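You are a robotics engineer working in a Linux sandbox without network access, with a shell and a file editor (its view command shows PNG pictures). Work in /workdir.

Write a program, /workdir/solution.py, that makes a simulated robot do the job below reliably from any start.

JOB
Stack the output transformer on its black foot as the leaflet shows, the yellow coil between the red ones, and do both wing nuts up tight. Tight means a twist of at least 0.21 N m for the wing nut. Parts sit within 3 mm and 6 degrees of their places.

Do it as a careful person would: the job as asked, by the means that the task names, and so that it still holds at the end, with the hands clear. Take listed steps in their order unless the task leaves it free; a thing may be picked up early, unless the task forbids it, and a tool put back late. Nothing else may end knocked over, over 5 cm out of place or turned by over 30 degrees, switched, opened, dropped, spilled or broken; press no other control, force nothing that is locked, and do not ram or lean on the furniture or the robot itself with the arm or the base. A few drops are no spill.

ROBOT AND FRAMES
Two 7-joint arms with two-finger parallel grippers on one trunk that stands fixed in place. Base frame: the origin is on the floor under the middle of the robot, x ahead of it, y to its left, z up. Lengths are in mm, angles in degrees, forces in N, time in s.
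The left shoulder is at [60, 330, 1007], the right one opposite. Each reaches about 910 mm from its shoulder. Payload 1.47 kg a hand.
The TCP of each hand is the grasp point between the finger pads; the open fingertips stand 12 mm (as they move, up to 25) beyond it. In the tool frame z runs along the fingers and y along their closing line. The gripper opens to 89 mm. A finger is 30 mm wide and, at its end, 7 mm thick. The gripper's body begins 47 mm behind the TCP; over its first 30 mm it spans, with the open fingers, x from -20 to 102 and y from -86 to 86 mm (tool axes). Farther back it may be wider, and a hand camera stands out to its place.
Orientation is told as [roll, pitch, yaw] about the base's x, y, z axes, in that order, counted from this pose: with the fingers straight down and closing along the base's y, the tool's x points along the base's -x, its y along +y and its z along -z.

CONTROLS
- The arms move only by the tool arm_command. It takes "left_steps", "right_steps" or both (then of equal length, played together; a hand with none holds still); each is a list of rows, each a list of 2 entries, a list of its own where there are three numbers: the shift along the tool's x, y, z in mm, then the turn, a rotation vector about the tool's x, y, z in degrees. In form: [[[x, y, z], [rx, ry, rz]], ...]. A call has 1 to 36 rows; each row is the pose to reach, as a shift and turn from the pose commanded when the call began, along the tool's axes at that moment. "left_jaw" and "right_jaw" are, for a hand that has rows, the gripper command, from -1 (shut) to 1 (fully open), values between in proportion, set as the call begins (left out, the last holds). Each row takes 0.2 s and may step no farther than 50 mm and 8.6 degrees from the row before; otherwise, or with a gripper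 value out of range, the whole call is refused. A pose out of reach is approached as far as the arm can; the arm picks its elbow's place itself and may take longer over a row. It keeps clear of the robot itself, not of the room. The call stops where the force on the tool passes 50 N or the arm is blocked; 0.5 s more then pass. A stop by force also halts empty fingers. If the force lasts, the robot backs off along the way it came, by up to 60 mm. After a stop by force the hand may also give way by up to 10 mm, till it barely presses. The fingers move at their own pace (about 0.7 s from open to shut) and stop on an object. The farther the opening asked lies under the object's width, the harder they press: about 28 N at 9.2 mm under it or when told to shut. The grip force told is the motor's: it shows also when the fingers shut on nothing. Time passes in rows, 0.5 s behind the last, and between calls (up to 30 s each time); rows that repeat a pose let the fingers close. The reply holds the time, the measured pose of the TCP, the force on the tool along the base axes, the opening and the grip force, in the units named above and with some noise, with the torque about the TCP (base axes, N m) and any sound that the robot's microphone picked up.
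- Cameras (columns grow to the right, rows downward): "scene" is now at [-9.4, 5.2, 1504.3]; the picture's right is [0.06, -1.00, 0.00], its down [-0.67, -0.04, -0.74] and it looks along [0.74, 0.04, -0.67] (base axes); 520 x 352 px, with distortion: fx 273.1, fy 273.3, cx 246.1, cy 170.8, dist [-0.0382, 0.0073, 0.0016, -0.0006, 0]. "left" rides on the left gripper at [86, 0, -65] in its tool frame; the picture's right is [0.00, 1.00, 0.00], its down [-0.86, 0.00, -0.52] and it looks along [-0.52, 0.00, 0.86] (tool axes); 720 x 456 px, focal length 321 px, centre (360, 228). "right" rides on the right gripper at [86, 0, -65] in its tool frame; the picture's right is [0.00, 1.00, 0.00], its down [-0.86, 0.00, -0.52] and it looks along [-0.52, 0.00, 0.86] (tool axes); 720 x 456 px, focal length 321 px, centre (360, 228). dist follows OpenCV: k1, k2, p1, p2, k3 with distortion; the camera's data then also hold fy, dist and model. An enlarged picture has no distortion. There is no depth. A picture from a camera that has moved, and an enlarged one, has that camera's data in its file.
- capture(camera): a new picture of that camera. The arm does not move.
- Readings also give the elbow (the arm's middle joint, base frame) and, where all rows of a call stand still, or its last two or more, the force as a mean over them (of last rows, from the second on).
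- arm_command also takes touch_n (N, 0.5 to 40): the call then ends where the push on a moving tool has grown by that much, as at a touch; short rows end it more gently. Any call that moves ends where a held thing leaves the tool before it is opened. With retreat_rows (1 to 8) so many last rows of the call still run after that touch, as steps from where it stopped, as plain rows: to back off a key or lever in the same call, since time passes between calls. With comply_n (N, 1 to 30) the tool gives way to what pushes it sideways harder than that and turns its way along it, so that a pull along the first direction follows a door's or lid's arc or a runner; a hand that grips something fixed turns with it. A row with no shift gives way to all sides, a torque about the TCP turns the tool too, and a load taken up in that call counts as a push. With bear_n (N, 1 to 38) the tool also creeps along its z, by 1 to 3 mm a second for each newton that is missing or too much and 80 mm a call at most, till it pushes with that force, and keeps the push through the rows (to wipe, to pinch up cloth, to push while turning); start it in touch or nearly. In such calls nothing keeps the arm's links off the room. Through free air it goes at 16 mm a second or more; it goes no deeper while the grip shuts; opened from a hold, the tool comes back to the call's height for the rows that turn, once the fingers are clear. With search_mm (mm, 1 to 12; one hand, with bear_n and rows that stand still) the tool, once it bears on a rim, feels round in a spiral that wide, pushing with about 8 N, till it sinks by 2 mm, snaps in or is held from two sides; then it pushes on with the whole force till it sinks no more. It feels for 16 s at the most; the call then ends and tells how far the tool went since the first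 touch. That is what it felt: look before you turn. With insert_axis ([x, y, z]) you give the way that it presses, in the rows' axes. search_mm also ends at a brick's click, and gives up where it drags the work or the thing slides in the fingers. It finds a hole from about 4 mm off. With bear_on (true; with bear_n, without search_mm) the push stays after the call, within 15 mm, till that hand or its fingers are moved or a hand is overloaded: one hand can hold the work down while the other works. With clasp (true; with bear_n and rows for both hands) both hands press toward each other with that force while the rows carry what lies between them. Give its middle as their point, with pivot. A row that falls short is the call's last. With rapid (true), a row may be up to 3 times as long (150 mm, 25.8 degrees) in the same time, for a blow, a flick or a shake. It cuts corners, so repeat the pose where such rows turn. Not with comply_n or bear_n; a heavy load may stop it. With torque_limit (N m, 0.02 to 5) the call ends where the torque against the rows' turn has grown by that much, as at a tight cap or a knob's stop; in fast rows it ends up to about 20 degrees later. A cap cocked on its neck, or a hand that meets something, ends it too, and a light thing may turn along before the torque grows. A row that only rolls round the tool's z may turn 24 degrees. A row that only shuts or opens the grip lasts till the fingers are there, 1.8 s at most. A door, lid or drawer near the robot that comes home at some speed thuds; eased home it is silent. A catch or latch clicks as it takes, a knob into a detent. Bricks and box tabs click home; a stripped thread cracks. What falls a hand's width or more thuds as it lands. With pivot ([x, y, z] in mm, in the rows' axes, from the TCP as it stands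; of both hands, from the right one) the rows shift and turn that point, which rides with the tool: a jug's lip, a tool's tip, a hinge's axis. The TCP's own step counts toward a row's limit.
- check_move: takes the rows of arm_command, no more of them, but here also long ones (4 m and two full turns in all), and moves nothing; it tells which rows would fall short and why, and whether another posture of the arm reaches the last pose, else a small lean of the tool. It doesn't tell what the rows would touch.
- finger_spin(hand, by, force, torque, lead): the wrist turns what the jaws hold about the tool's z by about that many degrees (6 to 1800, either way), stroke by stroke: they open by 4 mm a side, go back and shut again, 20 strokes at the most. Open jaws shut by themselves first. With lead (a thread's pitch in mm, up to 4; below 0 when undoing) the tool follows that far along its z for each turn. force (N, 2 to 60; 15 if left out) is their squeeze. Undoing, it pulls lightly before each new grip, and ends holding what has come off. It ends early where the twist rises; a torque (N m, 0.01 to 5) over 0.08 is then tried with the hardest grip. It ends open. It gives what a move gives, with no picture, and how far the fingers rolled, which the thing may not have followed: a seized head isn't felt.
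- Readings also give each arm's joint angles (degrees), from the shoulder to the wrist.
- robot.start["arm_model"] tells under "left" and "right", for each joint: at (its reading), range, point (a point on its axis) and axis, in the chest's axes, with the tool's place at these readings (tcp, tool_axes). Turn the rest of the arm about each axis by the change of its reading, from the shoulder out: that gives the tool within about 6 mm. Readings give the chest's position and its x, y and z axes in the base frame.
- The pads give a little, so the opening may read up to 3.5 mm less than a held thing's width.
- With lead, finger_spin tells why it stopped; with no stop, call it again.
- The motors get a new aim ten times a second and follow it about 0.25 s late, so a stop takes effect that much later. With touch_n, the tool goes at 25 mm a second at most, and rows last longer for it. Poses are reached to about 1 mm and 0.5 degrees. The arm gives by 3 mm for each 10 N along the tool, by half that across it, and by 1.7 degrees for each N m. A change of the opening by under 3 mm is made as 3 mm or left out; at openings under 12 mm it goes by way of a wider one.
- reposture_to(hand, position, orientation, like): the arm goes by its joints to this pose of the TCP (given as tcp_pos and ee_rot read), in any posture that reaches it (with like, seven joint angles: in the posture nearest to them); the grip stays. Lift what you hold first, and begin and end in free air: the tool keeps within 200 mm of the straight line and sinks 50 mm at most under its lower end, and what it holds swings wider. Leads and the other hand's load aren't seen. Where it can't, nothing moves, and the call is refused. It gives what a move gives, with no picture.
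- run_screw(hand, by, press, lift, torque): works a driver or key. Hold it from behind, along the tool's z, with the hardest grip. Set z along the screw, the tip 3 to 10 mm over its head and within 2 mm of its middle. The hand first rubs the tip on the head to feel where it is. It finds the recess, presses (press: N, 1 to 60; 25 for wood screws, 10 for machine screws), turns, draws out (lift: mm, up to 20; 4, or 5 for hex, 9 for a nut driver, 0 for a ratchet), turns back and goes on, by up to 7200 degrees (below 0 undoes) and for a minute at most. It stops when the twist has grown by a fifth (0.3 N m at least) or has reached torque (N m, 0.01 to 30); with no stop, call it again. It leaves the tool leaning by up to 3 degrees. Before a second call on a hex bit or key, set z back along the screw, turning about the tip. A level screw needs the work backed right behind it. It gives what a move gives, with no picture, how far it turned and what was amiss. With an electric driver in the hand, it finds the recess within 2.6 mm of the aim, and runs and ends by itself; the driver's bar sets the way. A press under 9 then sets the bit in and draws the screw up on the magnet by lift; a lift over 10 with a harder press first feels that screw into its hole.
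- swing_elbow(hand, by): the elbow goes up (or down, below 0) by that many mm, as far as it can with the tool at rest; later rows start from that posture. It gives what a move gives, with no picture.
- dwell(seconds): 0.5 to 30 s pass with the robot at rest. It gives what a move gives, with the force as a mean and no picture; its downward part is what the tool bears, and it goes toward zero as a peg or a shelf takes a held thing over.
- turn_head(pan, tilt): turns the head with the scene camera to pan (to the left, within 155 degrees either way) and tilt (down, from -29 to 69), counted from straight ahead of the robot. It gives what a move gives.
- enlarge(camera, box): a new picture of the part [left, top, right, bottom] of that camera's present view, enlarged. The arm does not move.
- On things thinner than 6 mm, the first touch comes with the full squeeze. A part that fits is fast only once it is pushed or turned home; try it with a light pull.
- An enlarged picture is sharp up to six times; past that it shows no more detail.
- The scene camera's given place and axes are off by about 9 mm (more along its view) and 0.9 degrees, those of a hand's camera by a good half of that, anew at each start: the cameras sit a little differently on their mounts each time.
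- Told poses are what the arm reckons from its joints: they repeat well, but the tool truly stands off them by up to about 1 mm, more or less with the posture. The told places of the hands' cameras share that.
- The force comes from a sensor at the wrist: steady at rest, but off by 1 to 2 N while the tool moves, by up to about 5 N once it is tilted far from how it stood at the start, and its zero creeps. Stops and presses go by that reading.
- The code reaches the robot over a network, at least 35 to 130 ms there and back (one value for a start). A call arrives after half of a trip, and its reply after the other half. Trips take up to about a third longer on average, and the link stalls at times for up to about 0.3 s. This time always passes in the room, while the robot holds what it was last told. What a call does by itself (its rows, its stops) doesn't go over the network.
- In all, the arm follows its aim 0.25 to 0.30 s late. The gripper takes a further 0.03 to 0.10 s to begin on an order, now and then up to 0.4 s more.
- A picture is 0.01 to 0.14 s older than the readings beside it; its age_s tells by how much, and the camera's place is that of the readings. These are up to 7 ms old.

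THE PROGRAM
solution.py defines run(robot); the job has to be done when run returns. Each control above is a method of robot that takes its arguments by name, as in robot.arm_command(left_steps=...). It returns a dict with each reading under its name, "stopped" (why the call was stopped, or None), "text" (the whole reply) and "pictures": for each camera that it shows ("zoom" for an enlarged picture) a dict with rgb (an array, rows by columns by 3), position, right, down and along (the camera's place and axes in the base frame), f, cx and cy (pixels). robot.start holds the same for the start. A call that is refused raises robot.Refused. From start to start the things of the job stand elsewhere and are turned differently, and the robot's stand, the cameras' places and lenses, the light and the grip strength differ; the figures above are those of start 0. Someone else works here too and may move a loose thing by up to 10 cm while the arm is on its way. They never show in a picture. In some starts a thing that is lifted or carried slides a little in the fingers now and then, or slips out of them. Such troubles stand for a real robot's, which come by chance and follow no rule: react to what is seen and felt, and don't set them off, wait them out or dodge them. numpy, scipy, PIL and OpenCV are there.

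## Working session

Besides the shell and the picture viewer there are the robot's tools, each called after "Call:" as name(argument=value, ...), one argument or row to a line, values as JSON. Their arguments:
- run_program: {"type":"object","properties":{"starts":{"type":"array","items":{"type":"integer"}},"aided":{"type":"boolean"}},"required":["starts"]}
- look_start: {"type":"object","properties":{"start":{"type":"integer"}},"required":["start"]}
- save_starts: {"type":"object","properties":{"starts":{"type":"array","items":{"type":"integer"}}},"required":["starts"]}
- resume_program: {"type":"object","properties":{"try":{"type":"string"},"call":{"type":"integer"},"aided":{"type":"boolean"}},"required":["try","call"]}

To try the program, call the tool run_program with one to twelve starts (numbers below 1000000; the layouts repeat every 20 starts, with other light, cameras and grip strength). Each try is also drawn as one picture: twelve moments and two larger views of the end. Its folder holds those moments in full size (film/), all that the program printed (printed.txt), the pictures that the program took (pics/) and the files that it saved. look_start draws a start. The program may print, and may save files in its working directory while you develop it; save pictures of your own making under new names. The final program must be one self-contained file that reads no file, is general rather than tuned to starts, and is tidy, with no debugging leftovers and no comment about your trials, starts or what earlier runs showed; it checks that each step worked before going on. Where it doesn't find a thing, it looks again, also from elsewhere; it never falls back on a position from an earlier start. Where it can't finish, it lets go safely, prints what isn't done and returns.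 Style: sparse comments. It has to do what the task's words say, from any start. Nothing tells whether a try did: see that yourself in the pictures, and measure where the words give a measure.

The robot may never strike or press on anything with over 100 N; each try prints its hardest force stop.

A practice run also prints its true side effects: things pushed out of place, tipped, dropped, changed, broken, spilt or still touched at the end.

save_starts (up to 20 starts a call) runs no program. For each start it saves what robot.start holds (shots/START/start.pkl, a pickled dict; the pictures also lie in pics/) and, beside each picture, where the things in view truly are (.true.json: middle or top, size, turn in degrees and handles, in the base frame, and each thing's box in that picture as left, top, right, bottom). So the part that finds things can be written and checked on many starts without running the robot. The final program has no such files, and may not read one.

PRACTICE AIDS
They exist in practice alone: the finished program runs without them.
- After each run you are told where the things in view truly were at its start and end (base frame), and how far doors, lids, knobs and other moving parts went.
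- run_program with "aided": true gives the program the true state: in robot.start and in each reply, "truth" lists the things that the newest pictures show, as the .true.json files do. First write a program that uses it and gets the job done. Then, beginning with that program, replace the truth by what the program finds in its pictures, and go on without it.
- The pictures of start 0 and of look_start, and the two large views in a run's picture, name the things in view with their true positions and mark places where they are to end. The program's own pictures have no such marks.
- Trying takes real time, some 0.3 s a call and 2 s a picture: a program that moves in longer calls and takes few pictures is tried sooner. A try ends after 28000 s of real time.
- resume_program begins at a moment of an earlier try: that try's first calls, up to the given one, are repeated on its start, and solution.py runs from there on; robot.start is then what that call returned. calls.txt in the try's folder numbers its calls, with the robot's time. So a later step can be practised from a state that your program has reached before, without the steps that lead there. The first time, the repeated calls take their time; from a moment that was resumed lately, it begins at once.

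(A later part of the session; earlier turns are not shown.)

```bash
cd /workdir && cat src/6_job.py
```

```text
# ---------------------------------------------------------------- the job

class Job(Bench):
    def __init__(self, robot):
        super().__init__(robot)
        self.mishaps = (Trouble, robot.Refused)
        self.part, self.failed_grips = None, []

    # ---- gripping

    def obstacles(self, part):
        """Points on the stack, and on the other loose parts."""
        rivals = self.rivals(part)
        others = [p.points for p in self.loose if p not in rivals]
        return np.vstack([p.points for p in self.stack]), np.vstack(others + [np.zeros(3)])

    def tried(self, take):
        return sum(abs(step_of(inv(take) @ T)).max() < 20 for T in self.failed_grips)

    def grip(self, part, yaw, lean):
        """The tool's pose for taking an upright part, turned by yaw from the part's own frame."""
        kind, T = part.kind, level(part.T)
        low = max(kind.low, min(self.floor - T[2, 3], 0) + 1.2) + 12 * np.sin(np.radians(abs(lean)))
        middle = (max(low, 0) + kind.height) / 2
        R = attitude(yaw, lean)
        return T @ pose(middle * UP - R[:, 2] * (tip_z(kind.width) - (middle - low) / -R[2, 2]), R)

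    def plan(self, part, place):
        """The hand, grip and turn at the seat that serve with the least lean, if any do."""
        kind, options = part.kind, []
        turns = range(0, 360, kind.symmetry), range(0, 360, 30 if kind.small else 180)
        for hand, yaw, seat_yaw in product(self.hands, *turns):
            for lean in range(0, 22):
                take = self.grip(part, yaw, lean)
                put = self.seat(place) @ step(rz=seat_yaw - yaw) @ inv(level(part.T)) @ take
                if hand.spare_reach(raised(put, place.depth + 10)) >= 8:
                    tipped = norm(turn_of(inv(take) @ hand.ease(raised(take, 8))))
                    rolls = abs(hand.roll(take)), abs(hand.roll(put))
                    if tipped < 3.5 and max(rolls) < 160:
                        options.append((lean + tipped + sum(rolls) / 100, take, hand, yaw, lean, seat_yaw))
                    break
        stack, loose = self.obstacles(part)
        for _, take, *plan in sorted(options, key=lambda o: o[0]):
            low, above = Body(gripper_bulk(kind.width + 14), take), Body(gripper_bulk(OPEN), raised(take, 30))
            if not (low.contains(stack, 3) or above.contains(stack, 3) or low.contains(loose, 0) or self.tried(take)):
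                return plan
        return None

    def headroom(self, part, take, width):
        """How far back from a grip the fingers stand clear over the part."""
        rise = part.points[:, 2].max() + 4 - Body(finger_bulk(width), take).bottom
        return rise / (backed(take, 1) - take)[2, 3]

    def pinch(self, hand, part, take, across, room, overlap):
        """Comes down round a part and shuts; a touch on the way may leave the grip shallower."""
        width = min(across + room, OPEN)
        hand.go(backed(take, self.headroom(part, take, width)), width=width, exact=True)
        touched = hand.lower(take, lambda left: left < 4, 6, backed)
        blocked = touched and norm((hand.tool - take)[:3, 3]) > max(overlap - 3, 2)
        if touched and not blocked:
            hand.go(backed(hand.aim, 0.8 + tip_z(across) - tip_z(width)))
        if not blocked:
            hand.jaws(0)
        if blocked or not hand.holds(across):
            self.failed_grips += [take, take @ step(rz=180)]
            raise Trouble(f'the {part.kind.name} was not gripped')
        self.forget(part)
        part.across, part.held = across, inv(hand.tool) @ part.T
        part.held[1, 3] -= apply(inv(hand.tool), part.middle)[1]

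    def take(self, hand, part, yaw, lean):
        """Looks again from just above, and grips."""
        kind = part.kind
        self.cross(hand, raised(self.grip(part, yaw, lean), kind.overlap + 26))
        for _ in range(3):
            before = part.T
            share = fit_standing(hand.zoom(part.corners(9)), kind, part, self.things, 7, 3 * (kind.stand > 0))
            if share < (SURE if part.inspected else 0.68):
                part.T = before
                raise Trouble(f'the {kind.name} is not where it was')
            part.T = facing(part.T, yaw_of(before), kind.symmetry)
            moved = step_of(inv(before) @ part.T)
            if norm(moved[:3]) < 6 and abs(moved[5]) < 15:
                break
            hand.go(raised(self.grip(part, yaw, lean), kind.overlap + 26))
        self.pinch(hand, part, self.grip(part, yaw, lean), kind.width, 14, kind.overlap)
        part.held = pose(part.held[:3, 3], inv(attitude(0, lean)))

    # ---- standing up a part that can't be taken to its place as it lies

    def jaw_lines(self, part):
        """For each pair of opposite faces: their points, and a tool's pose with the pads on them."""
        P = part.shape.marks[:, :3]
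        for axis, sign in product(range(3), (1, -1)):
            along, normal = P[:, axis], sign * part.T[:3, axis]
            if abs(normal[2]) > 0.75:
                continue
            ends = P[along < along.min() + 0.7], P[along > along.max() - 0.7]
            middle = apply(part.T, np.mean([f(end, 0) for end in ends for f in (np.min, np.max)], 0))
            flat = unit(normal * (1, 1, 0))
            thin = abs(normal[2]) > 0.03 and np.ptp(part.points @ flat) < np.ptp(along) + 3
            for y in (normal, flat) if thin else (normal,):
                z = unit(y[2] * y - UP)
                yield [apply(part.T, end) for end in ends], pose(middle, np.c_[np.cross(y, z), y, z])

    def any_grips(self, part):
        """Cost, tool's pose, width and overlap of each grip that fits the part."""
        stack, loose = self.obstacles(part)
        ground = min(self.ground(part.middle), part.points[:, 2].min() + 1) + 0.8
        for faces, T in self.jaw_lines(part):
            length, across, _ = np.ptp(apply(inv(T), np.vstack(faces)), axis=0)
            if across > OPEN - 8:
                continue
            shut, wide = gripper_bulk(across), gripper_bulk(across + 9)
            for lean, shift in product(range(-45, 66, 5), spread(length / 2, max(length / 8, 4))):
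                deepest = T @ step(shift, ry=lean) @ step(z=9 - tip_z(across))
                lack = max(ground - min(Body(hull, deepest).bottom for hull in (shut, wide)), 0)
                for back in lack / max(-deepest[2, 2], 0.1) + np.array([0, 3, 6]):
                    take = deepest @ step(z=-back)
                    sides = [apply(inv(take), face) for face in faces]
                    overlap = tip_z(across) - max(Q[abs(Q[:, 0]) < 12, 2].min(initial=99) for Q in sides)
                    if overlap < 2:
                        break
                    if not Body(wide, take).contains(stack, 2):
                        crowded = Body(wide, take).contains(loose, 0.5)
                        cost = 40 * crowded + 50 * self.tried(take) + 0.4 * abs(shift) + 0.3 * lean_of(take)
                        yield cost - 3 * min(overlap, 10), take, across, overlap
                        if not crowded:
                            break

    def free_spot(self, part):
        """A place on the board near the part and the robot, clear of all things and their rests."""
        taken = apply(inv(self.board), np.vstack(self.rests + [p.points for p in self.things]))[:, :2]
        studs = apply(inv(self.board) @ self.foot.T, [(-STUD_X, 0, 0), (STUD_X, 0, 0)])[:, :2]
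        half = np.array([part.kind.half[0], np.clip(part.kind.half[0], 28, 38)])
        here = apply(inv(self.board), part.middle)[:2]

        def worth(p):
            room = min((abs(taken - p) - half).max(1).min(), norm(studs - p, axis=1).min() - 125, 28)
            return room - 0.04 * norm(p - here) + 0.06 * p[1] - 0.03 * abs(p[0])

        spots = product(*[spread(size - 5, 10) for size in BOARD_HALF - half])
        return apply(self.board, (*max(map(np.array, spots), key=worth), 0))

    def stances(self, part):
        """Cost and pose, on a free spot, of each way to leave a part: upright, nearly so, or as it lay."""
        kind, tilt, spot = part.kind, tilt_of(part.T), pose(self.free_spot(part))
        axis = unit(np.cross(UP, part.T[2, :3]) + 1e-9)
        steady = 0.65 * np.degrees(np.arctan2(min(kind.half), kind.height / 2))
        for left in [*np.arange(0, min(tilt, steady) + 1e-6, steady / 4), *[tilt] * int(tilt > steady)]:
            for yaw in range(0, 360, 90 if kind.half[0] < 50 else 180):
                tipped = Part(kind, step(rz=yaw_of(self.board) + yaw) @ pose(R=turn(-left * axis)))
                T = spot @ step(*-tipped.middle[:2], -tipped.points[:, 2].min()) @ tipped.T
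                yield 0.4 * left if left <= steady else 200 + 60 * T[0, 2], T

    def puts(self, hand, stances, held, across):
        """Cost and tool's pose for each stance that the hand can reach with this hold."""
        hull, tool = gripper_bulk(across + 7), inv(held)
        for cost, T in stances:
            put = T @ tool
            if lean_of(put) < 66:
                drop = max(self.floor + 1.5 - Body(hull, put).bottom, 0)
                if drop < 16 and self.serves(hand, put):
                    yield cost + 2.5 * drop + 0.3 * lean_of(put) + abs(hand.roll(put)) / 30, raised(put, drop)

    def serves(self, hand, T):
        return abs(hand.roll(T)) < 155 and hand.spare_reach(raised(T, 8)) > 7

    def way_over(self, start, end):
        """Up, across and down, as high as the studs make it necessary."""
        line = apply(inv(self.foot.T), np.linspace(start[:3, 3], end[:3, 3], 20))[:, :2]
        reach = LANE + 2.5 * max(lean_of(start), lean_of(end))
        by_studs = (abs(line) < (STUD_X + reach, reach)).all(1).any()
        high = max(self.floor + (STUD_TOP + 65 if by_studs else 75), start[2, 3])
        return at_height(start, high), at_height(end, high), end

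    def put_down(self, hand, part, put):
        hand.go(backed(hand.aim, 6), pace=3)
        hand.go(*self.way_over(hand.aim, raised(put, 16)), pace=25)
        hand.lower(raised(put, -4), lambda left: left < 9, 4)
        part.T, part.held = hand.tool @ part.held, None
        hand.jaws(part.across + 7)
        hand.go(backed(hand.aim, self.headroom(part, hand.aim, hand.width) + 10), pace=15)

    def moves(self, hand, part):
        """The grips and the poses to let go in that would leave a part better off, the best first."""
        stances, options = list(self.stances(part)), []
        for cost, take, across, overlap in self.any_grips(part):
            if self.serves(hand, take):
                options += [(cost + more + abs(hand.roll(take)) / 30, take, put, across, overlap)
                            for more, put in self.puts(hand, stances, inv(take) @ part.T, across)]
        others = np.vstack(self.obstacles(part))
        for _, take, put, across, overlap in sorted(options, key=lambda o: o[0]):
            if not Body(gripper_bulk(across + 7), put).contains(others, 4):
                yield take, put, across, overlap

    def rearrange(self, part):
        """Takes a part in whatever way it allows and sets it down better."""
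        hand, refused = self.nearest(part.middle), []
        self.take_bearings(hand)
        if part.kind is COLLAR:
            part.T = part.T @ step(rz=np.degrees(np.arctan2(part.T[2, 1], part.T[2, 0])))
        for take, put, across, overlap in self.moves(hand, part):
            turns = np.array([take, put])[:, :3, :3]
            if any(abs(turns - other).max() < 0.2 for other in refused):
                continue
            above = backed(take, self.headroom(part, take, across + 9) + 20)
            if hand.reaches(above, take, *self.way_over(take, put)):
                self.cross(hand, above, min(across + 9, OPEN))
                self.pinch(hand, part, take, across, 9, overlap)
                return self.put_down(hand, part, put @ inv(take) @ hand.tool)
            refused.append(turns)
        raise Trouble(f'the {part.kind.name} lies where it cannot be gripped')

    # ---- placing

    def carry(self, hand, part, hover):
        """Low along the front of the foot, then up and in between or over the studs."""
        start = hand.aim
        low = self.floor + 32 - part.held[2, 3] * start[2, 2]
        x, y, _ = apply(inv(self.foot.T), start[:3, 3])
        if abs(x) < STUD_X + LANE and y < LANE - 10:
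            low = max(hover[2, 3], low + STUD_TOP - 20)
        corner = apply(self.foot.T, (x, LANE, 0))
        stage = pose(hover[:3, 3] + LANE * self.foot.T[:3, 1], hover[:3, :3])
        hand.go(raised(start, 6), pace=3)
        hand.go(at_height(start, low), at_height(pose(corner, start[:3, :3]), low),
                at_height(stage, low), stage, hover, pace=20 if part.kind.small else 32, exact=True)

    def sight_held(self, hand, part, place):
        """Measures the held part and what it goes on in the same picture."""
        part.T, host = hand.tool @ part.held, self.host(place)
        entry = self.seat(place) @ step(z=place.depth - 12)
        view = hand.zoom(np.vstack([part.corners(5), Part(part.kind, entry).corners(3)]))
        if fit_held(view, part.kind, part, self.stack) < 0.4:
            raise Trouble(f'the {part.kind.name} was not seen in the hand')
        part.held = inv(view.tool) @ part.T
        if host is not self.foot:
            refine([(view, host)], {host: (host.T, [0.5, 0.5, 0.2, 0.1, 0.1, 0.5])}, self.stack + [part])
        elif self.measure_stack(view, [part]) < 0.2 and len(self.stack) == 1:
            self.measured_by = None
            raise Trouble('the foot is not where it was')

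    def seated_tool(self, part, place, seat_yaw):
        return self.seat(place) @ step(rz=seat_yaw) @ inv(part.held)

    def rub_home(self, hand):
        """Small circles under a light push, so that no hole's rim stays on a stud's shoulder."""
        circles = [step(1.4 * np.cos(a), 1.4 * np.sin(a)) @ hand.aim for a in np.arange(16) * np.pi / 4]
        hand.send([hand.aim] * 3 + circles + [hand.aim] * 2, bear_n=4)

    def insert(self, hand, part, place, seat_yaw):
        kind = part.kind
        gap = place.depth + np.clip(kind.overlap + 5, 14, 24)
        self.carry(hand, part, raised(self.seated_tool(part, place, seat_yaw), gap))
        for attempt in range(4):
            for _ in range(3):
                self.sight_held(hand, part, place)
                goal = self.seated_tool(part, place, seat_yaw)
                if hand.spare_reach(raised(goal, place.depth)) < -8:
                    raise Trouble(f'the {kind.name} has swung in the fingers')
                off = step_of(inv(hand.ease(raised(goal, gap))) @ hand.tool)
                if norm(off[:3]) < 3 and norm(off[3:]) < 3:
                    break
                hand.go(raised(goal, gap), exact=True)
            hand.go(raised(goal, place.depth + 4), exact=True)
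            hand.lower(raised(goal, -3), lambda left: left < 7 or left > place.depth - 1)
            for _ in range(2):
                short = hand.tool[2, 3] - goal[2, 3]
                if 2.5 < short < place.depth + 2 and (place.over_studs or attempt > 0) and hand.holds(kind.width):
                    hand.send([hand.aim] * 5, bear_n=6, search_mm=2, insert_axis=(-hand.aim[2, :3]).tolist())
            short = hand.tool[2, 3] - goal[2, 3]
            if not hand.holds(kind.width):
                raise Trouble(f'the {kind.name} left the fingers')
            if short < 2.5:
                return self.rub_home(hand) if kind is STRIP else None
            hand.go(raised(hand.aim, gap - short), pace=5)
            hand.go(raised(goal, gap), exact=True)
        raise Trouble(f'the {kind.name} does not go in')

    def release(self, hand, part):
        part.T, part.held = hand.tool @ part.held, None
        hand.jaws(part.kind.width + 10)
        clear = max(hand.aim[2, 3] + part.kind.overlap + 20, self.floor + STUD_TOP + 32)
        hand.go(at_height(hand.aim, clear), pace=15)
        hand.jaws(OPEN)

    def confirm(self, hand, part, place):
        view = hand.zoom(np.vstack([part.corners(8), apply(self.foot.T, [(place.x, 0, STUD_TOP + 5)])]))
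        part.T = step(*self.seat(place)[:3, 3], rz=yaw_of(part.T))
        sd = [2, 2, 1, 0.3, 0.3, 0.01 if part.kind is COLLAR else 3]
        share = refine([(view, part)], {part: (part.T, sd)}, self.stack)
        if place.host is FOOT:
            self.measure_stack(view, [part])
        elif share > 0.8:
            core = self.host(place)
            known = at_height(core.T, part.T[2, 3] - place.z)
            refine([(view, core)], {core: (known, [1, 1, 0.05, 0.02, 0.02, 1])}, self.stack + [part])
        if share < 0.5 or not self.sits(part, place, 2.5):
            raise Trouble(f'the {part.kind.name} does not sit in its place')

    def recover(self):
        """Empties the hand that was at work and backs it off; gives where its part was last."""
        hand, part = self.active, self.part
        self.forget(part)
        if part and part.held is not None:
            part.T = hand.tool @ part.held
            if hand.holds(part.across):
                puts = list(self.puts(hand, self.stances(part), part.held, part.across))
                as_held = pose(self.free_spot(part) + hand.aim[:3, 3] - part.T[:3, 3], hand.aim[:3, :3])
                self.put_down(hand, part, min(puts, key=lambda o: o[0])[1] if puts else as_held)
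            part.held = None
        if hand:
            if hand.read('finger_force') > 5:
                hand.jaws(hand.width + 8)
            hand.send(hand.path([backed(hand.aim, 25)], 10))
            if hand.strained:
                hand.send(hand.path([at_height(hand.aim, self.floor + 230)], 25))
                hand.reposture(hand.ease(self.lookout(hand)))
        return part and part.middle

    def build(self, place, lost=None):
        """Gets one part into its place, whatever happens to it on the way."""
        self.part, self.failed_grips = lost, []
        for attempt in range(14):
            try:
                near = self.recover() if attempt or lost else None
                part = self.part = self.find(place, near)
                if self.sits(part, place, 2.5):
                    self.forget(part)
                else:
                    plan = tilt_of(part.T) < 3.5 and self.plan(part, place)
                    if not plan:
                        self.rearrange(part)
                        continue
                    hand, yaw, lean, seat_yaw = plan
                    self.take_bearings(hand)
                    self.take(hand, part, yaw, lean)
                    self.insert(hand, part, place, seat_yaw)
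                    self.release(hand, part)
                    self.confirm(hand, part, place)
                part.place, self.part = place, None
                self.stack.append(part)
                return
            except self.mishaps:
                pass
        raise Stuck(f'the {place.kind.name} could not be placed')

    # ---- the wing nuts

    def nut_grip(self, hand, nut, roll):
        """The tool round a nut's hub, at this roll of the wrist."""
        tips = max(nut.T[2, 3] + 2, self.foot.T[2, 3] + NUT_Z + 3.5)
        T = at_height(self.seat(nut.place), tips + tip_z(NUT.width))
        return hand.ease(pose(T[:3, 3], attitude(hand.bearing(T) + 180)), 7) @ step(rz=-roll)

    def sight_nut(self, hand, nut, middle):
        """Looks how the wings stand, and whether the nut has come down as far as it was turned."""
        roll = middle + wrap(hand.roll(nut.T) - middle, 180)
        self.cross(hand, raised(self.nut_grip(hand, nut, roll), 32))
        view, stud = hand.zoom(nut.corners(9)), self.seat(nut.place)
        nut.T = step(*stud[:2, 3], stud[2, 3] - 3.5, rz=yaw_of(nut.T))
        snap([view], nut, self.stack, lattice(spread(0.6, 0.6), spread(0.6, 0.6), spread(5, 1), rz=spread(90, 5)), 0.7)
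        prior = step(*stud[:2, 3], nut.T[2, 3], rz=yaw_of(nut.T))
        if refine([(view, nut)], {nut: (prior, [0.3, 0.3, 2, 0.3, 0.3, 10])}, self.stack) < SURE:
            raise Trouble('a wing nut was not seen on its stud')
        seen = stud[2, 3] - nut.T[2, 3]
        if abs(seen - nut.travel) > 2.5:
            nut.travel = seen if seen > 2 else 0.0
        nut.T = at_height(nut.T, stud[2, 3] - nut.travel)

    def straddle(self, hand, nut, middle):
        """Sets the fingers beside the wings; gives the wrist's roll."""
        roll = middle + wrap(hand.roll(nut.T) - middle, 180)
        grip = self.nut_grip(hand, nut, roll)
        hand.go(raised(grip, 20), raised(grip, 18), width=WINGS_FREE)
        if hand.lower(grip, lambda left: False, 6):
            raise Trouble('the fingers met something at a wing nut')
        return roll

    def twist(self, hand, nut, by, pace, limit, press=0.0):
        """Grips a nut and turns it on; tells if it was stopped by a twist of that limit."""
        start = hand.aim
        hand.jaws(0)
        if not hand.holds(NUT.width):
            raise Trouble('a wing nut was not gripped')
        angles = np.linspace(0, by, int(np.ceil(abs(by) / pace)) + 1)[1:]
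        why = hand.send([start @ step(z=press + PITCH * a / 360, rz=a) for a in angles], torque_limit=limit)
        turned = by / 2 + wrap(yaw_of(start) - yaw_of(hand.tool) - by / 2)
        nut.travel = max(nut.travel + PITCH * turned / 360, 0.0)
        nut.T = step(*nut.T[:2, 3], self.seat(nut.place)[2, 3] - nut.travel, rz=yaw_of(hand.tool))
        return bool(why)

    def run_down(self, hand, nut):
        """Half turns, till the nut is a little short of the strip; tells if it ran freely."""
        roll = self.straddle(hand, nut, 20)
        for stroke in range(20):
            by = min(roll + 90, (FREE_RUN - nut.travel) / PITCH * 360)
            stopped = self.twist(hand, nut, by, 22.5, 0.15, press=1.0 * (stroke < 2))
            hand.jaws(WINGS_FREE)
            if stopped or nut.travel > FREE_RUN - 0.05:
                break
            roll = 90
            hand.send([self.nut_grip(hand, nut, r) for r in spread(90, 22.5)])
        return not stopped

    def tighten(self, hand, nut):
        """One slow stroke; if the nut stops, small steps till the twist at rest shows it tight."""
        roll = self.straddle(hand, nut, 70)
        zero, tight = hand.twist, False
        if self.twist(hand, nut, min(roll + 145, 140), 4, 0.25):
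            for _ in range(20):
                hand.send([hand.aim @ step(rz=1.2)] * 2)
                tight = hand.twist - zero > TIGHT
                if tight:
                    hand.send([hand.aim @ step(rz=-2)])
                    break
        hand.jaws(WINGS_FREE)
        return tight

    def reseat_strip(self, hand, nut):
        """Backs a nut off and rubs the strip down onto the collars."""
        for _ in range(2):
            self.sight_nut(hand, nut, -70)
            self.straddle(hand, nut, -70)
            self.twist(hand, nut, -135, 8, 0.9)
            hand.jaws(WINGS_FREE)
        strip = next(p for p in self.stack if p.kind is STRIP)
        take = min((self.grip(strip, yaw, 0) for yaw in (0, 180)), key=lambda T: abs(hand.roll(T)))
        self.cross(hand, raised(take, 35))
        self.pinch(hand, strip, take, STRIP.width, 14, STRIP.overlap)
        self.rub_home(hand)
        self.release(hand, strip)

    def do_up(self):
        """Both nuts are run down alike and tightened turn and turn about: one alone would lever the
        other end up. They count as tight after three strokes in a row that prove it."""
        hand, down = self.nearest(self.foot.middle), FREE_RUN - 0.1
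        proofs = misses = reseats = 0
        for i in range(40):
            nuts = self.stack[-2:]
            nut = next((n for n in nuts[::-1] if n.travel < down), nuts[i % 2])
            try:
                self.take_bearings(hand)
                self.sight_nut(hand, nut, 20 if nut.travel < down else 70)
                if nut.travel >= down:
                    proofs = proofs + 1 if self.tighten(hand, nut) else 0
                    if proofs == 3:
                        return
                    continue
                proofs = 0
                if self.run_down(hand, nut) or nut.travel >= down:
                    continue
                if reseats < 3:
                    reseats += 1
                    self.reseat_strip(hand, nut)
                elif nut.travel > FREE_RUN - 2:
                    down = nut.travel - 0.1
                else:
                    break
            except self.mishaps:
                proofs, misses = 0, misses + 1
                hand.jaws(WINGS_FREE)
                self.recover()
                if misses % 2 == 0:
                    self.stack.remove(nut)
                    self.build(nut.place, nut)
        raise Stuck('the wing nuts are not tight')

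    # ---- the whole job

    def work(self):
        if not self.stack:
            self.prepare()
        for place in LEAFLET[len(self.stack) - 1:]:
            self.build(place)
        self.do_up()
        self.park(self.active)

    def withdraw(self):
        try:
            self.recover()
            if self.active:
                self.park(self.active)
        except self.mishaps as trouble:
            print('The hand could not be taken clear:', trouble)


def run(robot):
    job = Job(robot)
    try:
        job.work()
    except (Stuck, *job.mishaps) as trouble:
        left = [place.kind.name for place in LEAFLET[max(len(job.stack) - 1, 0):]]
        print(f'Stopped: {trouble}. Not done:', ', '.join(left + ['tightening the wing nuts']))
        job.withdraw()
```

```bash
cd /workdir && cat src/1_geo.py src/2_parts.py src/4_hand.py
```

```text
"""Stacks the output transformer on its foot and does both wing nuts up."""
from copy import copy
from itertools import product

import cv2
import numpy as np
from numpy.linalg import inv, norm
from scipy.spatial.transform import Rotation

UP = np.array([0.0, 0.0, 1.0])


class Trouble(Exception):
    """A step did not work out."""


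class Stuck(Exception):
    """The job can't be finished."""


# ---------------------------------------------------------------- poses

def turn(v):
    return Rotation.from_rotvec(v, degrees=True).as_matrix()


def turn_of(T):
    return Rotation.from_matrix(T[:3, :3]).as_rotvec(degrees=True)


def pose(p=(0, 0, 0), R=np.eye(3)):
    T = np.eye(4)
    T[:3, :3], T[:3, 3] = R, p
    return T


def step(x=0.0, y=0.0, z=0.0, rx=0.0, ry=0.0, rz=0.0):
    return pose((x, y, z), turn([rx, ry, rz]))


def step_of(T):
    return np.r_[T[:3, 3], turn_of(T)]


def framed(p, axes):
    return pose(p, Rotation.from_matrix(np.transpose(axes)).as_matrix())


def apply(T, P):
    return np.asarray(P) @ T[:3, :3].T + T[:3, 3]


def unit(v):
    return v / norm(v, axis=-1, keepdims=True)


def yaw_of(T):
    return np.degrees(np.arctan2(-T[0, 1], T[1, 1]))


def tilt_of(T):
    return np.degrees(np.arccos(np.clip(T[2, 2], -1, 1)))


def level(T):
    return step(*T[:3, 3], rz=yaw_of(T))


def wrap(angle, period=360):
    return (angle + period / 2) % period - period / 2


def facing(T, yaw, symmetry):
    """Of the level poses that look alike, the one whose yaw is nearest to this."""
    return step(*T[:3, 3], rz=yaw + wrap(yaw_of(T) - yaw, symmetry))


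def spread(span, pitch):
    n = int(round(span / pitch))
    return np.arange(-n, n + 1) * pitch


def lattice(x=0, y=0, z=0, rx=0, ry=0, rz=0):
    d = np.stack(np.meshgrid(x, y, z, rx, ry, rz, indexing='ij'), -1).reshape(-1, 6)
    T = np.tile(np.eye(4), (len(d), 1, 1))
    T[:, :3, 3], T[:, :3, :3] = d[:, :3], turn(d[:, 3:])
    return T


# ---------------------------------------------------------------- shapes

class Shape:
    """Points along a thing's edges, and the boxes and rods that it fills."""

    def __init__(self):
        self.marks = np.zeros((0, 7))
        self.boxes, self.rods = [], []

    def line(self, a, b, n, radius=0.0):
        a, b = np.array(a, float), np.array(b, float)
        rows = [np.r_[a + t * (b - a), unit(b - a), radius] for t in (np.arange(n) + 0.5) / n]
        self.marks = np.vstack([self.marks, rows])

    def ring(self, x, y, z, r, n):
        a = (np.arange(n) + 0.5) * 2 * np.pi / n
        rows = [[x + r * c, y + r * s, z, -s, c, 0, 0] for c, s in zip(np.cos(a), np.sin(a))]
        self.marks = np.vstack([self.marks, rows])

    def rect(self, x, a, b, z, na, nb, cut=1.0):
        for k in (-1, 1):
            self.line((x - a + cut, k * b, z), (x + a - cut, k * b, z), na)
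            self.line((x + k * a, cut - b, z), (x + k * a, b - cut, z), nb)

    def posts(self, x, a, b, z0, z1, n):
        for i in (-1, 1):
            for k in (-1, 1):
                self.line((x + i * a, k * b, z0), (x + i * a, k * b, z1), n)

    def flanks(self, x, r, z0, z1, n):
        for k in (-1, 1):
            self.line((x, 0, z0), (x, 0, z1), n, k * r)

    def box(self, a, b):
        self.boxes.append((np.minimum(a, b), np.maximum(a, b)))

    def rod(self, x, y, r, z0, z1):
        self.rods.append((x, y, r, z0, z1))


class Body:
    """A shape at a pose."""

    def __init__(self, shape, T):
        self.shape, self.T = shape, T

    def outline(self, eye):
        """Edge points and their directions in the body's frame, as seen from eye."""
        P, D, radius = np.split(self.shape.marks, (3, 6), axis=1)
        return P + radius * unit(np.cross(D, P - apply(inv(self.T), eye)) + 1e-9), D

    @property
    def points(self):
        return apply(self.T, self.shape.marks[:, :3])

    @property
    def bottom(self):
        return (np.array(self.shape.boxes) * self.T[2, :3]).min(1).sum(1).min() + self.T[2, 3]

    def contains(self, P, grow):
        Q, boxes = apply(inv(self.T), P)[:, None], np.reshape(self.shape.boxes, (-1, 2, 3))
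        return ((Q > boxes[:, 0] - grow) & (Q < boxes[:, 1] + grow)).all(2).any()

    def hides(self, eye, P, grow):
        o = apply(inv(self.T), eye)
        d = apply(inv(self.T), P) - o
        d[abs(d) < 1e-9] = 1e-9
        out = np.zeros(len(P), bool)
        for lo, hi in self.shape.boxes:
            a, b = (lo - grow - o) / d, (hi + grow - o) / d
            out |= np.maximum(np.minimum(a, b).max(1), 0) < np.minimum(np.maximum(a, b).min(1), 1)
        for x, y, r, z0, z1 in self.shape.rods:
            e, dd = o[:2] - (x, y), (d[:, :2] ** 2).sum(1)
            mid = -d[:, :2] @ e / dd
            half = np.sqrt(np.maximum(mid ** 2 - (e @ e - (r + grow) ** 2) / dd, 0))
            a, b = (z0 - grow - o[2]) / d[:, 2], (z1 + grow - o[2]) / d[:, 2]
            enter = np.maximum(np.maximum(mid - half, np.minimum(a, b)), 0)
            out |= enter < np.minimum(np.minimum(mid + half, np.maximum(a, b)), 1)
        return out


# ---------------------------------------------------------------- the parts
# Frames: origin at the bottom's middle, x along the foot's length, z up. Sizes in mm.

STUD_X, STUD_TOP, POCKET_Z = 54.0, 103.0, 4.0
BOARD_HALF, BOARD_THICK = np.array([400.0, 140.0]), 12.0


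def foot_shape():
    s = Shape()
    s.rect(0, 42.0, 16.1, 10.7, 16, 6, 2)
    s.rect(0, 40.65, 14.75, 10.7, 8, 3, 3)
    for k in (-1, 1):
        s.line((-34, k * 39.85, 3.55), (34, k * 39.85, 3.55), 12)
        s.line((-34, k * 39.85, 0), (34, k * 39.85, 0), 12)
        s.line((-40, k * 16.1, 3.55), (40, k * 16.1, 3.55), 8)
        s.flanks(k * STUD_X, 2.96, 10, STUD_TOP - 20, 20)
        s.ring(k * STUD_X, 0, STUD_TOP + 0.1, 1.98, 12)
        s.rod(k * STUD_X, 0, 2.96, 0, STUD_TOP - 1)
        s.rod(k * STUD_X, 0, 5.5, 0, 7.5)
    s.box((-75, -40, 0), (75, 40, 3.55))
    s.box((-42, -16.1, 0), (42, 16.1, POCKET_Z))
    for k in (-1, 1):
        s.box((-42, k * 14.8, 0), (42, k * 16.1, 10.7))
        s.box((k * 40.7, -16.1, 0), (k * 42, 16.1, 10.7))
    return s


def core_shape():
    s = Shape()
    for x, a, n in ((0, 12.56, 8), (31.75, 6.2, 4), (-31.75, 6.2, 4)):
        s.rect(x, a, 12.41, 50.8, n, 8)
        s.posts(x, a, 12.41, 14.6, 48.8, 6)
        s.box((x - a, -12.41, 0), (x + a, 12.41, 50.8))
    for i in (-1, 1):
        for k in (-1, 1):
            s.line((i * 13.6, k * 12.41, 12.62), (i * 24.5, k * 12.41, 12.62), 3)
    s.rect(0, 37.94, 12.41, 0, 4, 4)
    s.box((-37.94, -12.41, 0), (37.94, 12.41, 12.62))
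    return s


def coil_shape():
    s = Shape()
    s.rect(0, 24.72, 27.02, 12.09, 12, 12, 5.5)
    s.rect(0, 13.23, 13.05, 12.09, 10, 10)
    s.rect(0, 24.72, 27.02, 0, 5, 5, 6)
    s.box((-24.72, -27.02, 0), (24.72, 27.02, 12.09))
    return s


def bar_shape():
    s = Shape()
    s.rect(0, 37.91, 12.32, 12.58, 20, 10)
    s.rect(0, 37.91, 12.32, 0.12, 8, 5)
    s.posts(0, 37.91, 12.32, 1, 11.5, 3)
    s.box((-37.91, -12.32, 0.12), (37.91, 12.32, 12.58))
    return s


def channel_shape():
    s = Shape()
    s.rect(0, 66.76, 16.42, 11.86, 28, 10)
    for k in (-1, 1):
        s.ring(k * STUD_X, 0, 11.86, 3.73, 16)
        s.line((-64.7, k * 16.42, 0), (64.7, k * 16.42, 0), 10)
    s.posts(0, 66.76, 16.42, 1, 11, 3)
    s.box((-66.76, -16.42, 0), (66.76, 16.42, 11.86))
    return s


def strip_shape():
    s = Shape()
    s.rect(0, 66.92, 16.88, 3.6, 28, 10)
    s.rect(0, 66.92, 16.88, 0, 10, 5)
    for k in (-1, 1):
        s.ring(k * STUD_X, 0, 3.6, 3.68, 16)
        for x in (-18, 0, 18):
            s.ring(x, k * 9, 10.39, 2.19, 6)
            s.rod(x, k * 9, 2.19, 3.6, 10.39)
    s.box((-66.92, -16.88, 0), (66.92, 16.88, 3.6))
    return s


def sleeve_shape(outer=8.03, inner=3.5, height=13.94):
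    s = Shape()
    s.ring(0, 0, height, outer, 32)
    s.ring(0, 0, height, inner, 20)
    s.ring(0, 0, 0, outer, 24)
    s.flanks(0, outer, 1, height - 1, 5)
    s.rod(0, 0, outer, 0, height)
    return s


def nut_shape():
    s = sleeve_shape(6.8, 3.3, 8.95)
    wing = [(7.15, 2.48), (11.85, 3.87), (16.42, 10.88), (15.48, 16.84), (11, 17.33), (8.02, 12.77)]
    for e in (-1, 1):
        for y in (-1.25, 1.25):
            for (x0, z0), (x1, z1), n in zip(wing, wing[1:], (2, 3, 3, 2, 4)):
                s.line((e * x0, y, z0), (e * x1, y, z1), n)
        for x0, x1, z0, z1 in ((6, 10, 3.5, 11), (9, 12.5, 4.8, 14), (12, 15.7, 10, 16.3)):
            s.box((e * x0, -1.25, z0), (e * x1, 1.25, z1))
    return s


def tip_z(width):
    """How far the fingertips stand beyond the TCP."""
    return np.sqrt(55 ** 2 - (width / 2 - 8.9) ** 2) - 30.04


def finger_bulk(width):
    s, tip = Shape(), tip_z(width)
    for k in (-1, 1):
        for x, thick, back, front in ((12.5, 7.5, 9, 0), (15.5, 7.5, 45, 3), (9, 14, 45, 7), (16, 26, 90, 38)):
            s.box((-x, k * (width / 2 + 0.7), tip - back), (x, k * (width / 2 + thick), tip - front))
    return s


def gripper_bulk(width):
    """The fingers and, with room to spare, the knuckles, the camera and the wrist."""
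    s, side = finger_bulk(width), 69 + width / 4
    s.box((-24, -side, -130), (29, side, tip_z(width) - 57))
    s.box((29, -50, -130), (107, 50, -55))
    s.box((-58, -58, -330), (58, 58, -73))
    return s


def finger_edges():
    """Outline of the fully open fingers, in the tool's frame."""
    s = Shape()
    for k in (-1, 1):
        s.line((-14.49, k * 44.35, -14), (-14.57, k * 44.35, 7), 10)
        s.line((-11, k * 44.35, 10.55), (10, k * 44.35, 10.63), 12)
        s.line((15.37, k * 47.3, 10.13), (15.37, k * 50.7, 10.13), 8)
        s.line((16.07, k * 51.21, -3), (16.03, k * 51.21, 7), 10)
    return s


class Kind:
    """half: footprint; tint: means and spreads of its colours against the board's (see tints);
    low: where the fingertips end, over its bottom; stand: how high a rest may hold it."""

    def __init__(self, name, shape, half, height, tint, low=1.3, stand=0.0, hole=0.0, symmetry=180):
        self.name, self.shape, self.half, self.height = name, shape, half, height
        self.tint, self.low, self.stand, self.hole, self.symmetry = tint, low, stand, hole, symmetry
        self.width, self.overlap, self.small = 2 * half[1], height - low, half[0] < 20

    def likeness(self, tints, slack=1.0):
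        mean, sd = np.array(self.tint)
        return np.exp(-(((tints[..., None, :] - mean) / (slack * sd)) ** 2).sum(-1).min(-1) ** 2 / 8)


IRON = ((-0.6, -0.19, -0.24), (0.4, 0.07, 0.08))
BRASS = (((0.4, -0.12, 0.22), (0, 0.06, 0.58), (-0.7, 0.22, 0.9)),
         ((0.18, 0.1, 0.2), (0.3, 0.12, 0.17), (0.5, 0.12, 0.35)))
FOOT = Kind('foot', foot_shape(), (75, 40), 3.55, ((-0.9, -0.17, -0.2), (0.6, 0.07, 0.08)))
CORE = Kind('core', core_shape(), (38, 12.7), 50.8, IRON, low=16)
RED = Kind('red coil', coil_shape(), (24.7, 27), 12.1, ((-1.2, 0.95, -0.08), (0.7, 0.35, 0.3)), hole=10)
YELLOW = Kind('yellow coil', coil_shape(), (24.7, 27), 12.1, ((0, 0.05, 1.3), (0.5, 0.15, 0.4)), hole=10)
BAR = Kind('bar', bar_shape(), (38, 12.7), 12.7, IRON, low=0.5, stand=8)
CHANNEL = Kind('channel', channel_shape(), (66.8, 16.5), 11.9, ((0.2, -0.21, -0.22), (0.4, 0.07, 0.08)),
               low=0.5, stand=5)
COLLAR = Kind('collar', sleeve_shape(), (8, 8), 13.94, ((0.42, -0.15, -0.17), (0.25, 0.07, 0.08)),
              low=2, symmetry=30)
STRIP = Kind('strip', strip_shape(), (66.9, 17), 3.6, ((-0.55, 0.18, 0.02), (0.45, 0.09, 0.11)),
             low=-5, stand=8)
NUT = Kind('wing nut', nut_shape(), (13, 6.8), 8.95, BRASS, low=1.5)


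# ---------------------------------------------------------------- the arms

DOWN = np.diag([-1.0, 1.0, -1.0])
OPEN = 89.0
UNSURE = np.array([0.7, 0.25]) ** 2


def attitude(yaw, lean=0.0):
    """Fingers down; a lean raises the camera's side."""
    return turn([0, 0, yaw]) @ turn([0, lean, 0]) @ DOWN


def lean_of(tool):
    return 180 - tilt_of(tool)


def raised(T, by):
    return pose(by * UP) @ T


def at_height(T, z):
    return raised(T, z - T[2, 3])


def backed(T, by):
    """Raised as steeply as the plane of the pads allows."""
    y = T[:3, 1]
    return pose(by * unit(UP - y[2] * y)) @ T


class Hand:
    def __init__(self, robot, side):
        start = robot.start
        self.robot, self.side, self.sign = robot, side, 1 if side == 'left' else -1
        joint = np.array(start['arm_model'][side]['point'][0])
        self.shoulder = np.array(start['chest position']) + joint @ np.array(start['chest axes'])
        self.lens, self.floor, self.strained = Lens(), None, False
        self.reply, self.bias, self.offsets = start, np.zeros(3), []
        self.aim, self.doubt, self.finger_sights = self.tool, UNSURE, []

    def read(self, name):
        return np.array(self.reply[f'{self.side}_{name}'])

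    @property
    def tool(self):
        R = Rotation.from_euler('xyz', self.read('ee_rot'), degrees=True).as_matrix() @ DOWN
        return pose(self.read('tcp_pos') + self.bias, R)

    @property
    def width(self):
        return float(self.read('gripper_width'))

    @property
    def twist(self):
        return float(self.read('ft_torque')[2])

    def holds(self, across):
        return -4.5 < self.width - across < 2.5

    def wrist(self, T):
        return apply(T, (0, 0, -246.8)) - self.shoulder

    def spare_reach(self, T):
        w = self.wrist(T)
        a = w @ T[:3, 2]
        return 648.8 - np.hypot(a, np.sqrt(w @ w - a * a) - 76)

    def bearing(self, T):
        x, y = T[:2, 3] - self.shoulder[:2]
        return np.degrees(np.arctan2(y, x))

    def roll(self, T):
        """The last joint's angle from the middle of its range, counted like the yaw."""
        return wrap(yaw_of(T) - self.bearing(T) - 180)

    def ease(self, T, spare=6.5):
        """The pose, tipped about the fingertips just enough to lie within reach."""
        for _ in range(6):
            lack = spare - self.spare_reach(T)
            if lack < 0.05:
                break
            tip = pose(apply(T, (0, 0, 22)))
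            T = tip @ pose(R=turn(unit(np.cross(self.wrist(T), UP)) * min(lack / 4.6, 8))) @ inv(tip) @ T
        return T

    def rows(self, poses):
        return {f'{self.side}_steps': [step_of(inv(self.aim) @ T).reshape(2, 3).tolist() for T in poses]}

    def reaches(self, *goals):
        rows = self.path(goals, 50)
        reply = self.robot.check_move(**self.rows(rows[::-(len(rows) // 36 + 1)][::-1]))
        return 'fall short' not in reply['text']

    def send(self, poses, width=None, **options):
        """Plays one row for each pose and gives the reason if the call was stopped."""
        for i in range(0, len(poses), 36):
            batch = poses[i:i + 36]
            call = self.rows(batch)
            if width is not None:
                call[f'{self.side}_jaw'] = float(np.clip(2 * width / OPEN - 1, -1, 1))
            self.reply = self.robot.arm_command(**call, **options)
            self.doubt = self.doubt + ((0.004 * norm((batch[-1] - self.aim)[:3, 3])) ** 2 + 0.005, 0.0005)
            self.aim = batch[-1]
            if self.reply['stopped'] or 'bear_n' in options or 'measured one' in self.reply['text']:
                self.aim, self.doubt = self.tool, UNSURE
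            if self.reply['stopped']:
                return self.reply['stopped']
        return None

    def settle(self, noise):
        """Rows count from the commanded pose; readings in free air tell where that lies."""
        gain = self.doubt / (self.doubt + np.square(noise))
        self.aim = self.aim @ step(*np.repeat(gain, 3) * step_of(inv(self.aim) @ self.tool))
        self.doubt = self.doubt * (1 - gain)

    def path(self, goals, pace):
        """Rows through the goals, rolling the way that the wrist allows."""
        rows, a = [self.aim], self.aim
        for b in goals:
            by = self.roll(b) - self.roll(a) + self.bearing(b) - self.bearing(a)
            rest = turn_of(inv(a) @ step(rz=-by) @ b)
            n = int(max(norm(b[:3, 3] - a[:3, 3]) / pace, abs(by) / 8, norm(rest) / 8) * 6) + 1
            fine = [self.ease(pose(a[:3, 3] + s * (b[:3, 3] - a[:3, 3]),
                                   turn([0, 0, s * by]) @ a[:3, :3] @ turn(s * rest)))
                    for s in np.arange(1, n + 1) / n]
            for T, following in zip(fine, fine[1:]):
                d = step_of(inv(rows[-1]) @ following)
                if norm(d[:3]) > pace or norm(d[3:]) > 8.3:
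                    rows.append(T)
            rows.append(fine[-1])
            a = b
        return rows[1:]

    def go(self, *goals, width=None, pace=45.0, exact=False):
        """A move through free air. An exact one ends with a step that clears the motors' dead band."""
        if exact:
            before = backed(goals[-1], 2.5) @ step(rz=1.2)
            goals = (*goals[:-1], before, before, goals[-1])
        rows = self.path(goals, pace)
        why = self.send(rows + rows[-1:], width)
        if why:
            raise Trouble(why)
        if abs(step_of(inv(rows[-1]) @ self.tool)).max() > (4 if exact else 12):
            self.aim, self.doubt, self.strained = self.tool, UNSURE, True
            raise Trouble(f'the {self.side} arm fell short')
        self.settle((0.35, 0.12) if exact else (0.8, 0.3))

    def lower(self, goal, slow, touch=5.0, way=raised):
        """Down to the goal, slowly where slow(distance left) says so; tells if it touched."""
        left, rows = norm((self.aim - goal)[:3, 3]), []
        while left > 0:
            left -= 1.3 if slow(left) else 4.0
            rows.append(self.ease(way(goal, max(left, 0))))
        return self.send(rows or [self.ease(goal)], touch_n=touch)

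    def jaws(self, width):
        self.send([self.aim], width)

    def reposture(self, T):
        rpy = Rotation.from_matrix(T[:3, :3] @ DOWN).as_euler('xyz', degrees=True)
        like = [-self.sign * self.bearing(T), 25, 0, 75, 0, 70, self.sign * self.roll(T)]
        self.reply = self.robot.reposture_to(hand=self.side, position=T[:3, 3].tolist(),
                                             orientation=rpy.tolist(), like=[float(q) for q in like])
        self.aim, self.doubt, self.strained = self.tool, UNSURE, False
        if self.reply['stopped']:
            raise Trouble(self.reply['stopped'])

    def shoot(self, box=None):
        if box is None:
            picture = self.robot.capture(camera=self.side)['pictures'][self.side]
        else:
            picture = self.robot.enlarge(camera=self.side, box=[int(round(v)) for v in box])['pictures']['zoom']
        view = View(picture, self.lens, self.width)
        self.offsets.append(view.tool[:3, 3] - self.read('tcp_pos'))
        shift = np.median(self.offsets[-15:], axis=0) - self.bias
        self.bias, self.aim = self.bias + shift, pose(shift) @ self.aim
        return view

    def zoom(self, points):
        """A close-up of the points."""
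        Q = apply(inv(self.tool @ MOUNT @ self.lens.T), points)
        uv = np.clip((360, 228) + 321 * Q[:, :2] / np.maximum(Q[:, 2:], 10), 0, (720, 456))
        full = np.array([720, 456])
        half = full / 2 * np.clip((np.ptp(uv, axis=0) / full).max(), 1 / 6, 0.98)
        middle = np.clip((uv.min(0) + uv.max(0)) / 2, half, full - half)
        return self.shoot([*middle - half, *middle + half])

    def calibrate(self):
        views = [self.shoot(box) for box in ((100, 250, 310, 383), (410, 250, 620, 383))]
        for view in views:
            view.fingers = []
        fingers = Body(finger_edges(), views[0].tool)
        if calibrate(views, fingers) > 0.8:
            self.finger_sights = [(view, fingers) for view in views]
        return bool(self.finger_sights)
```

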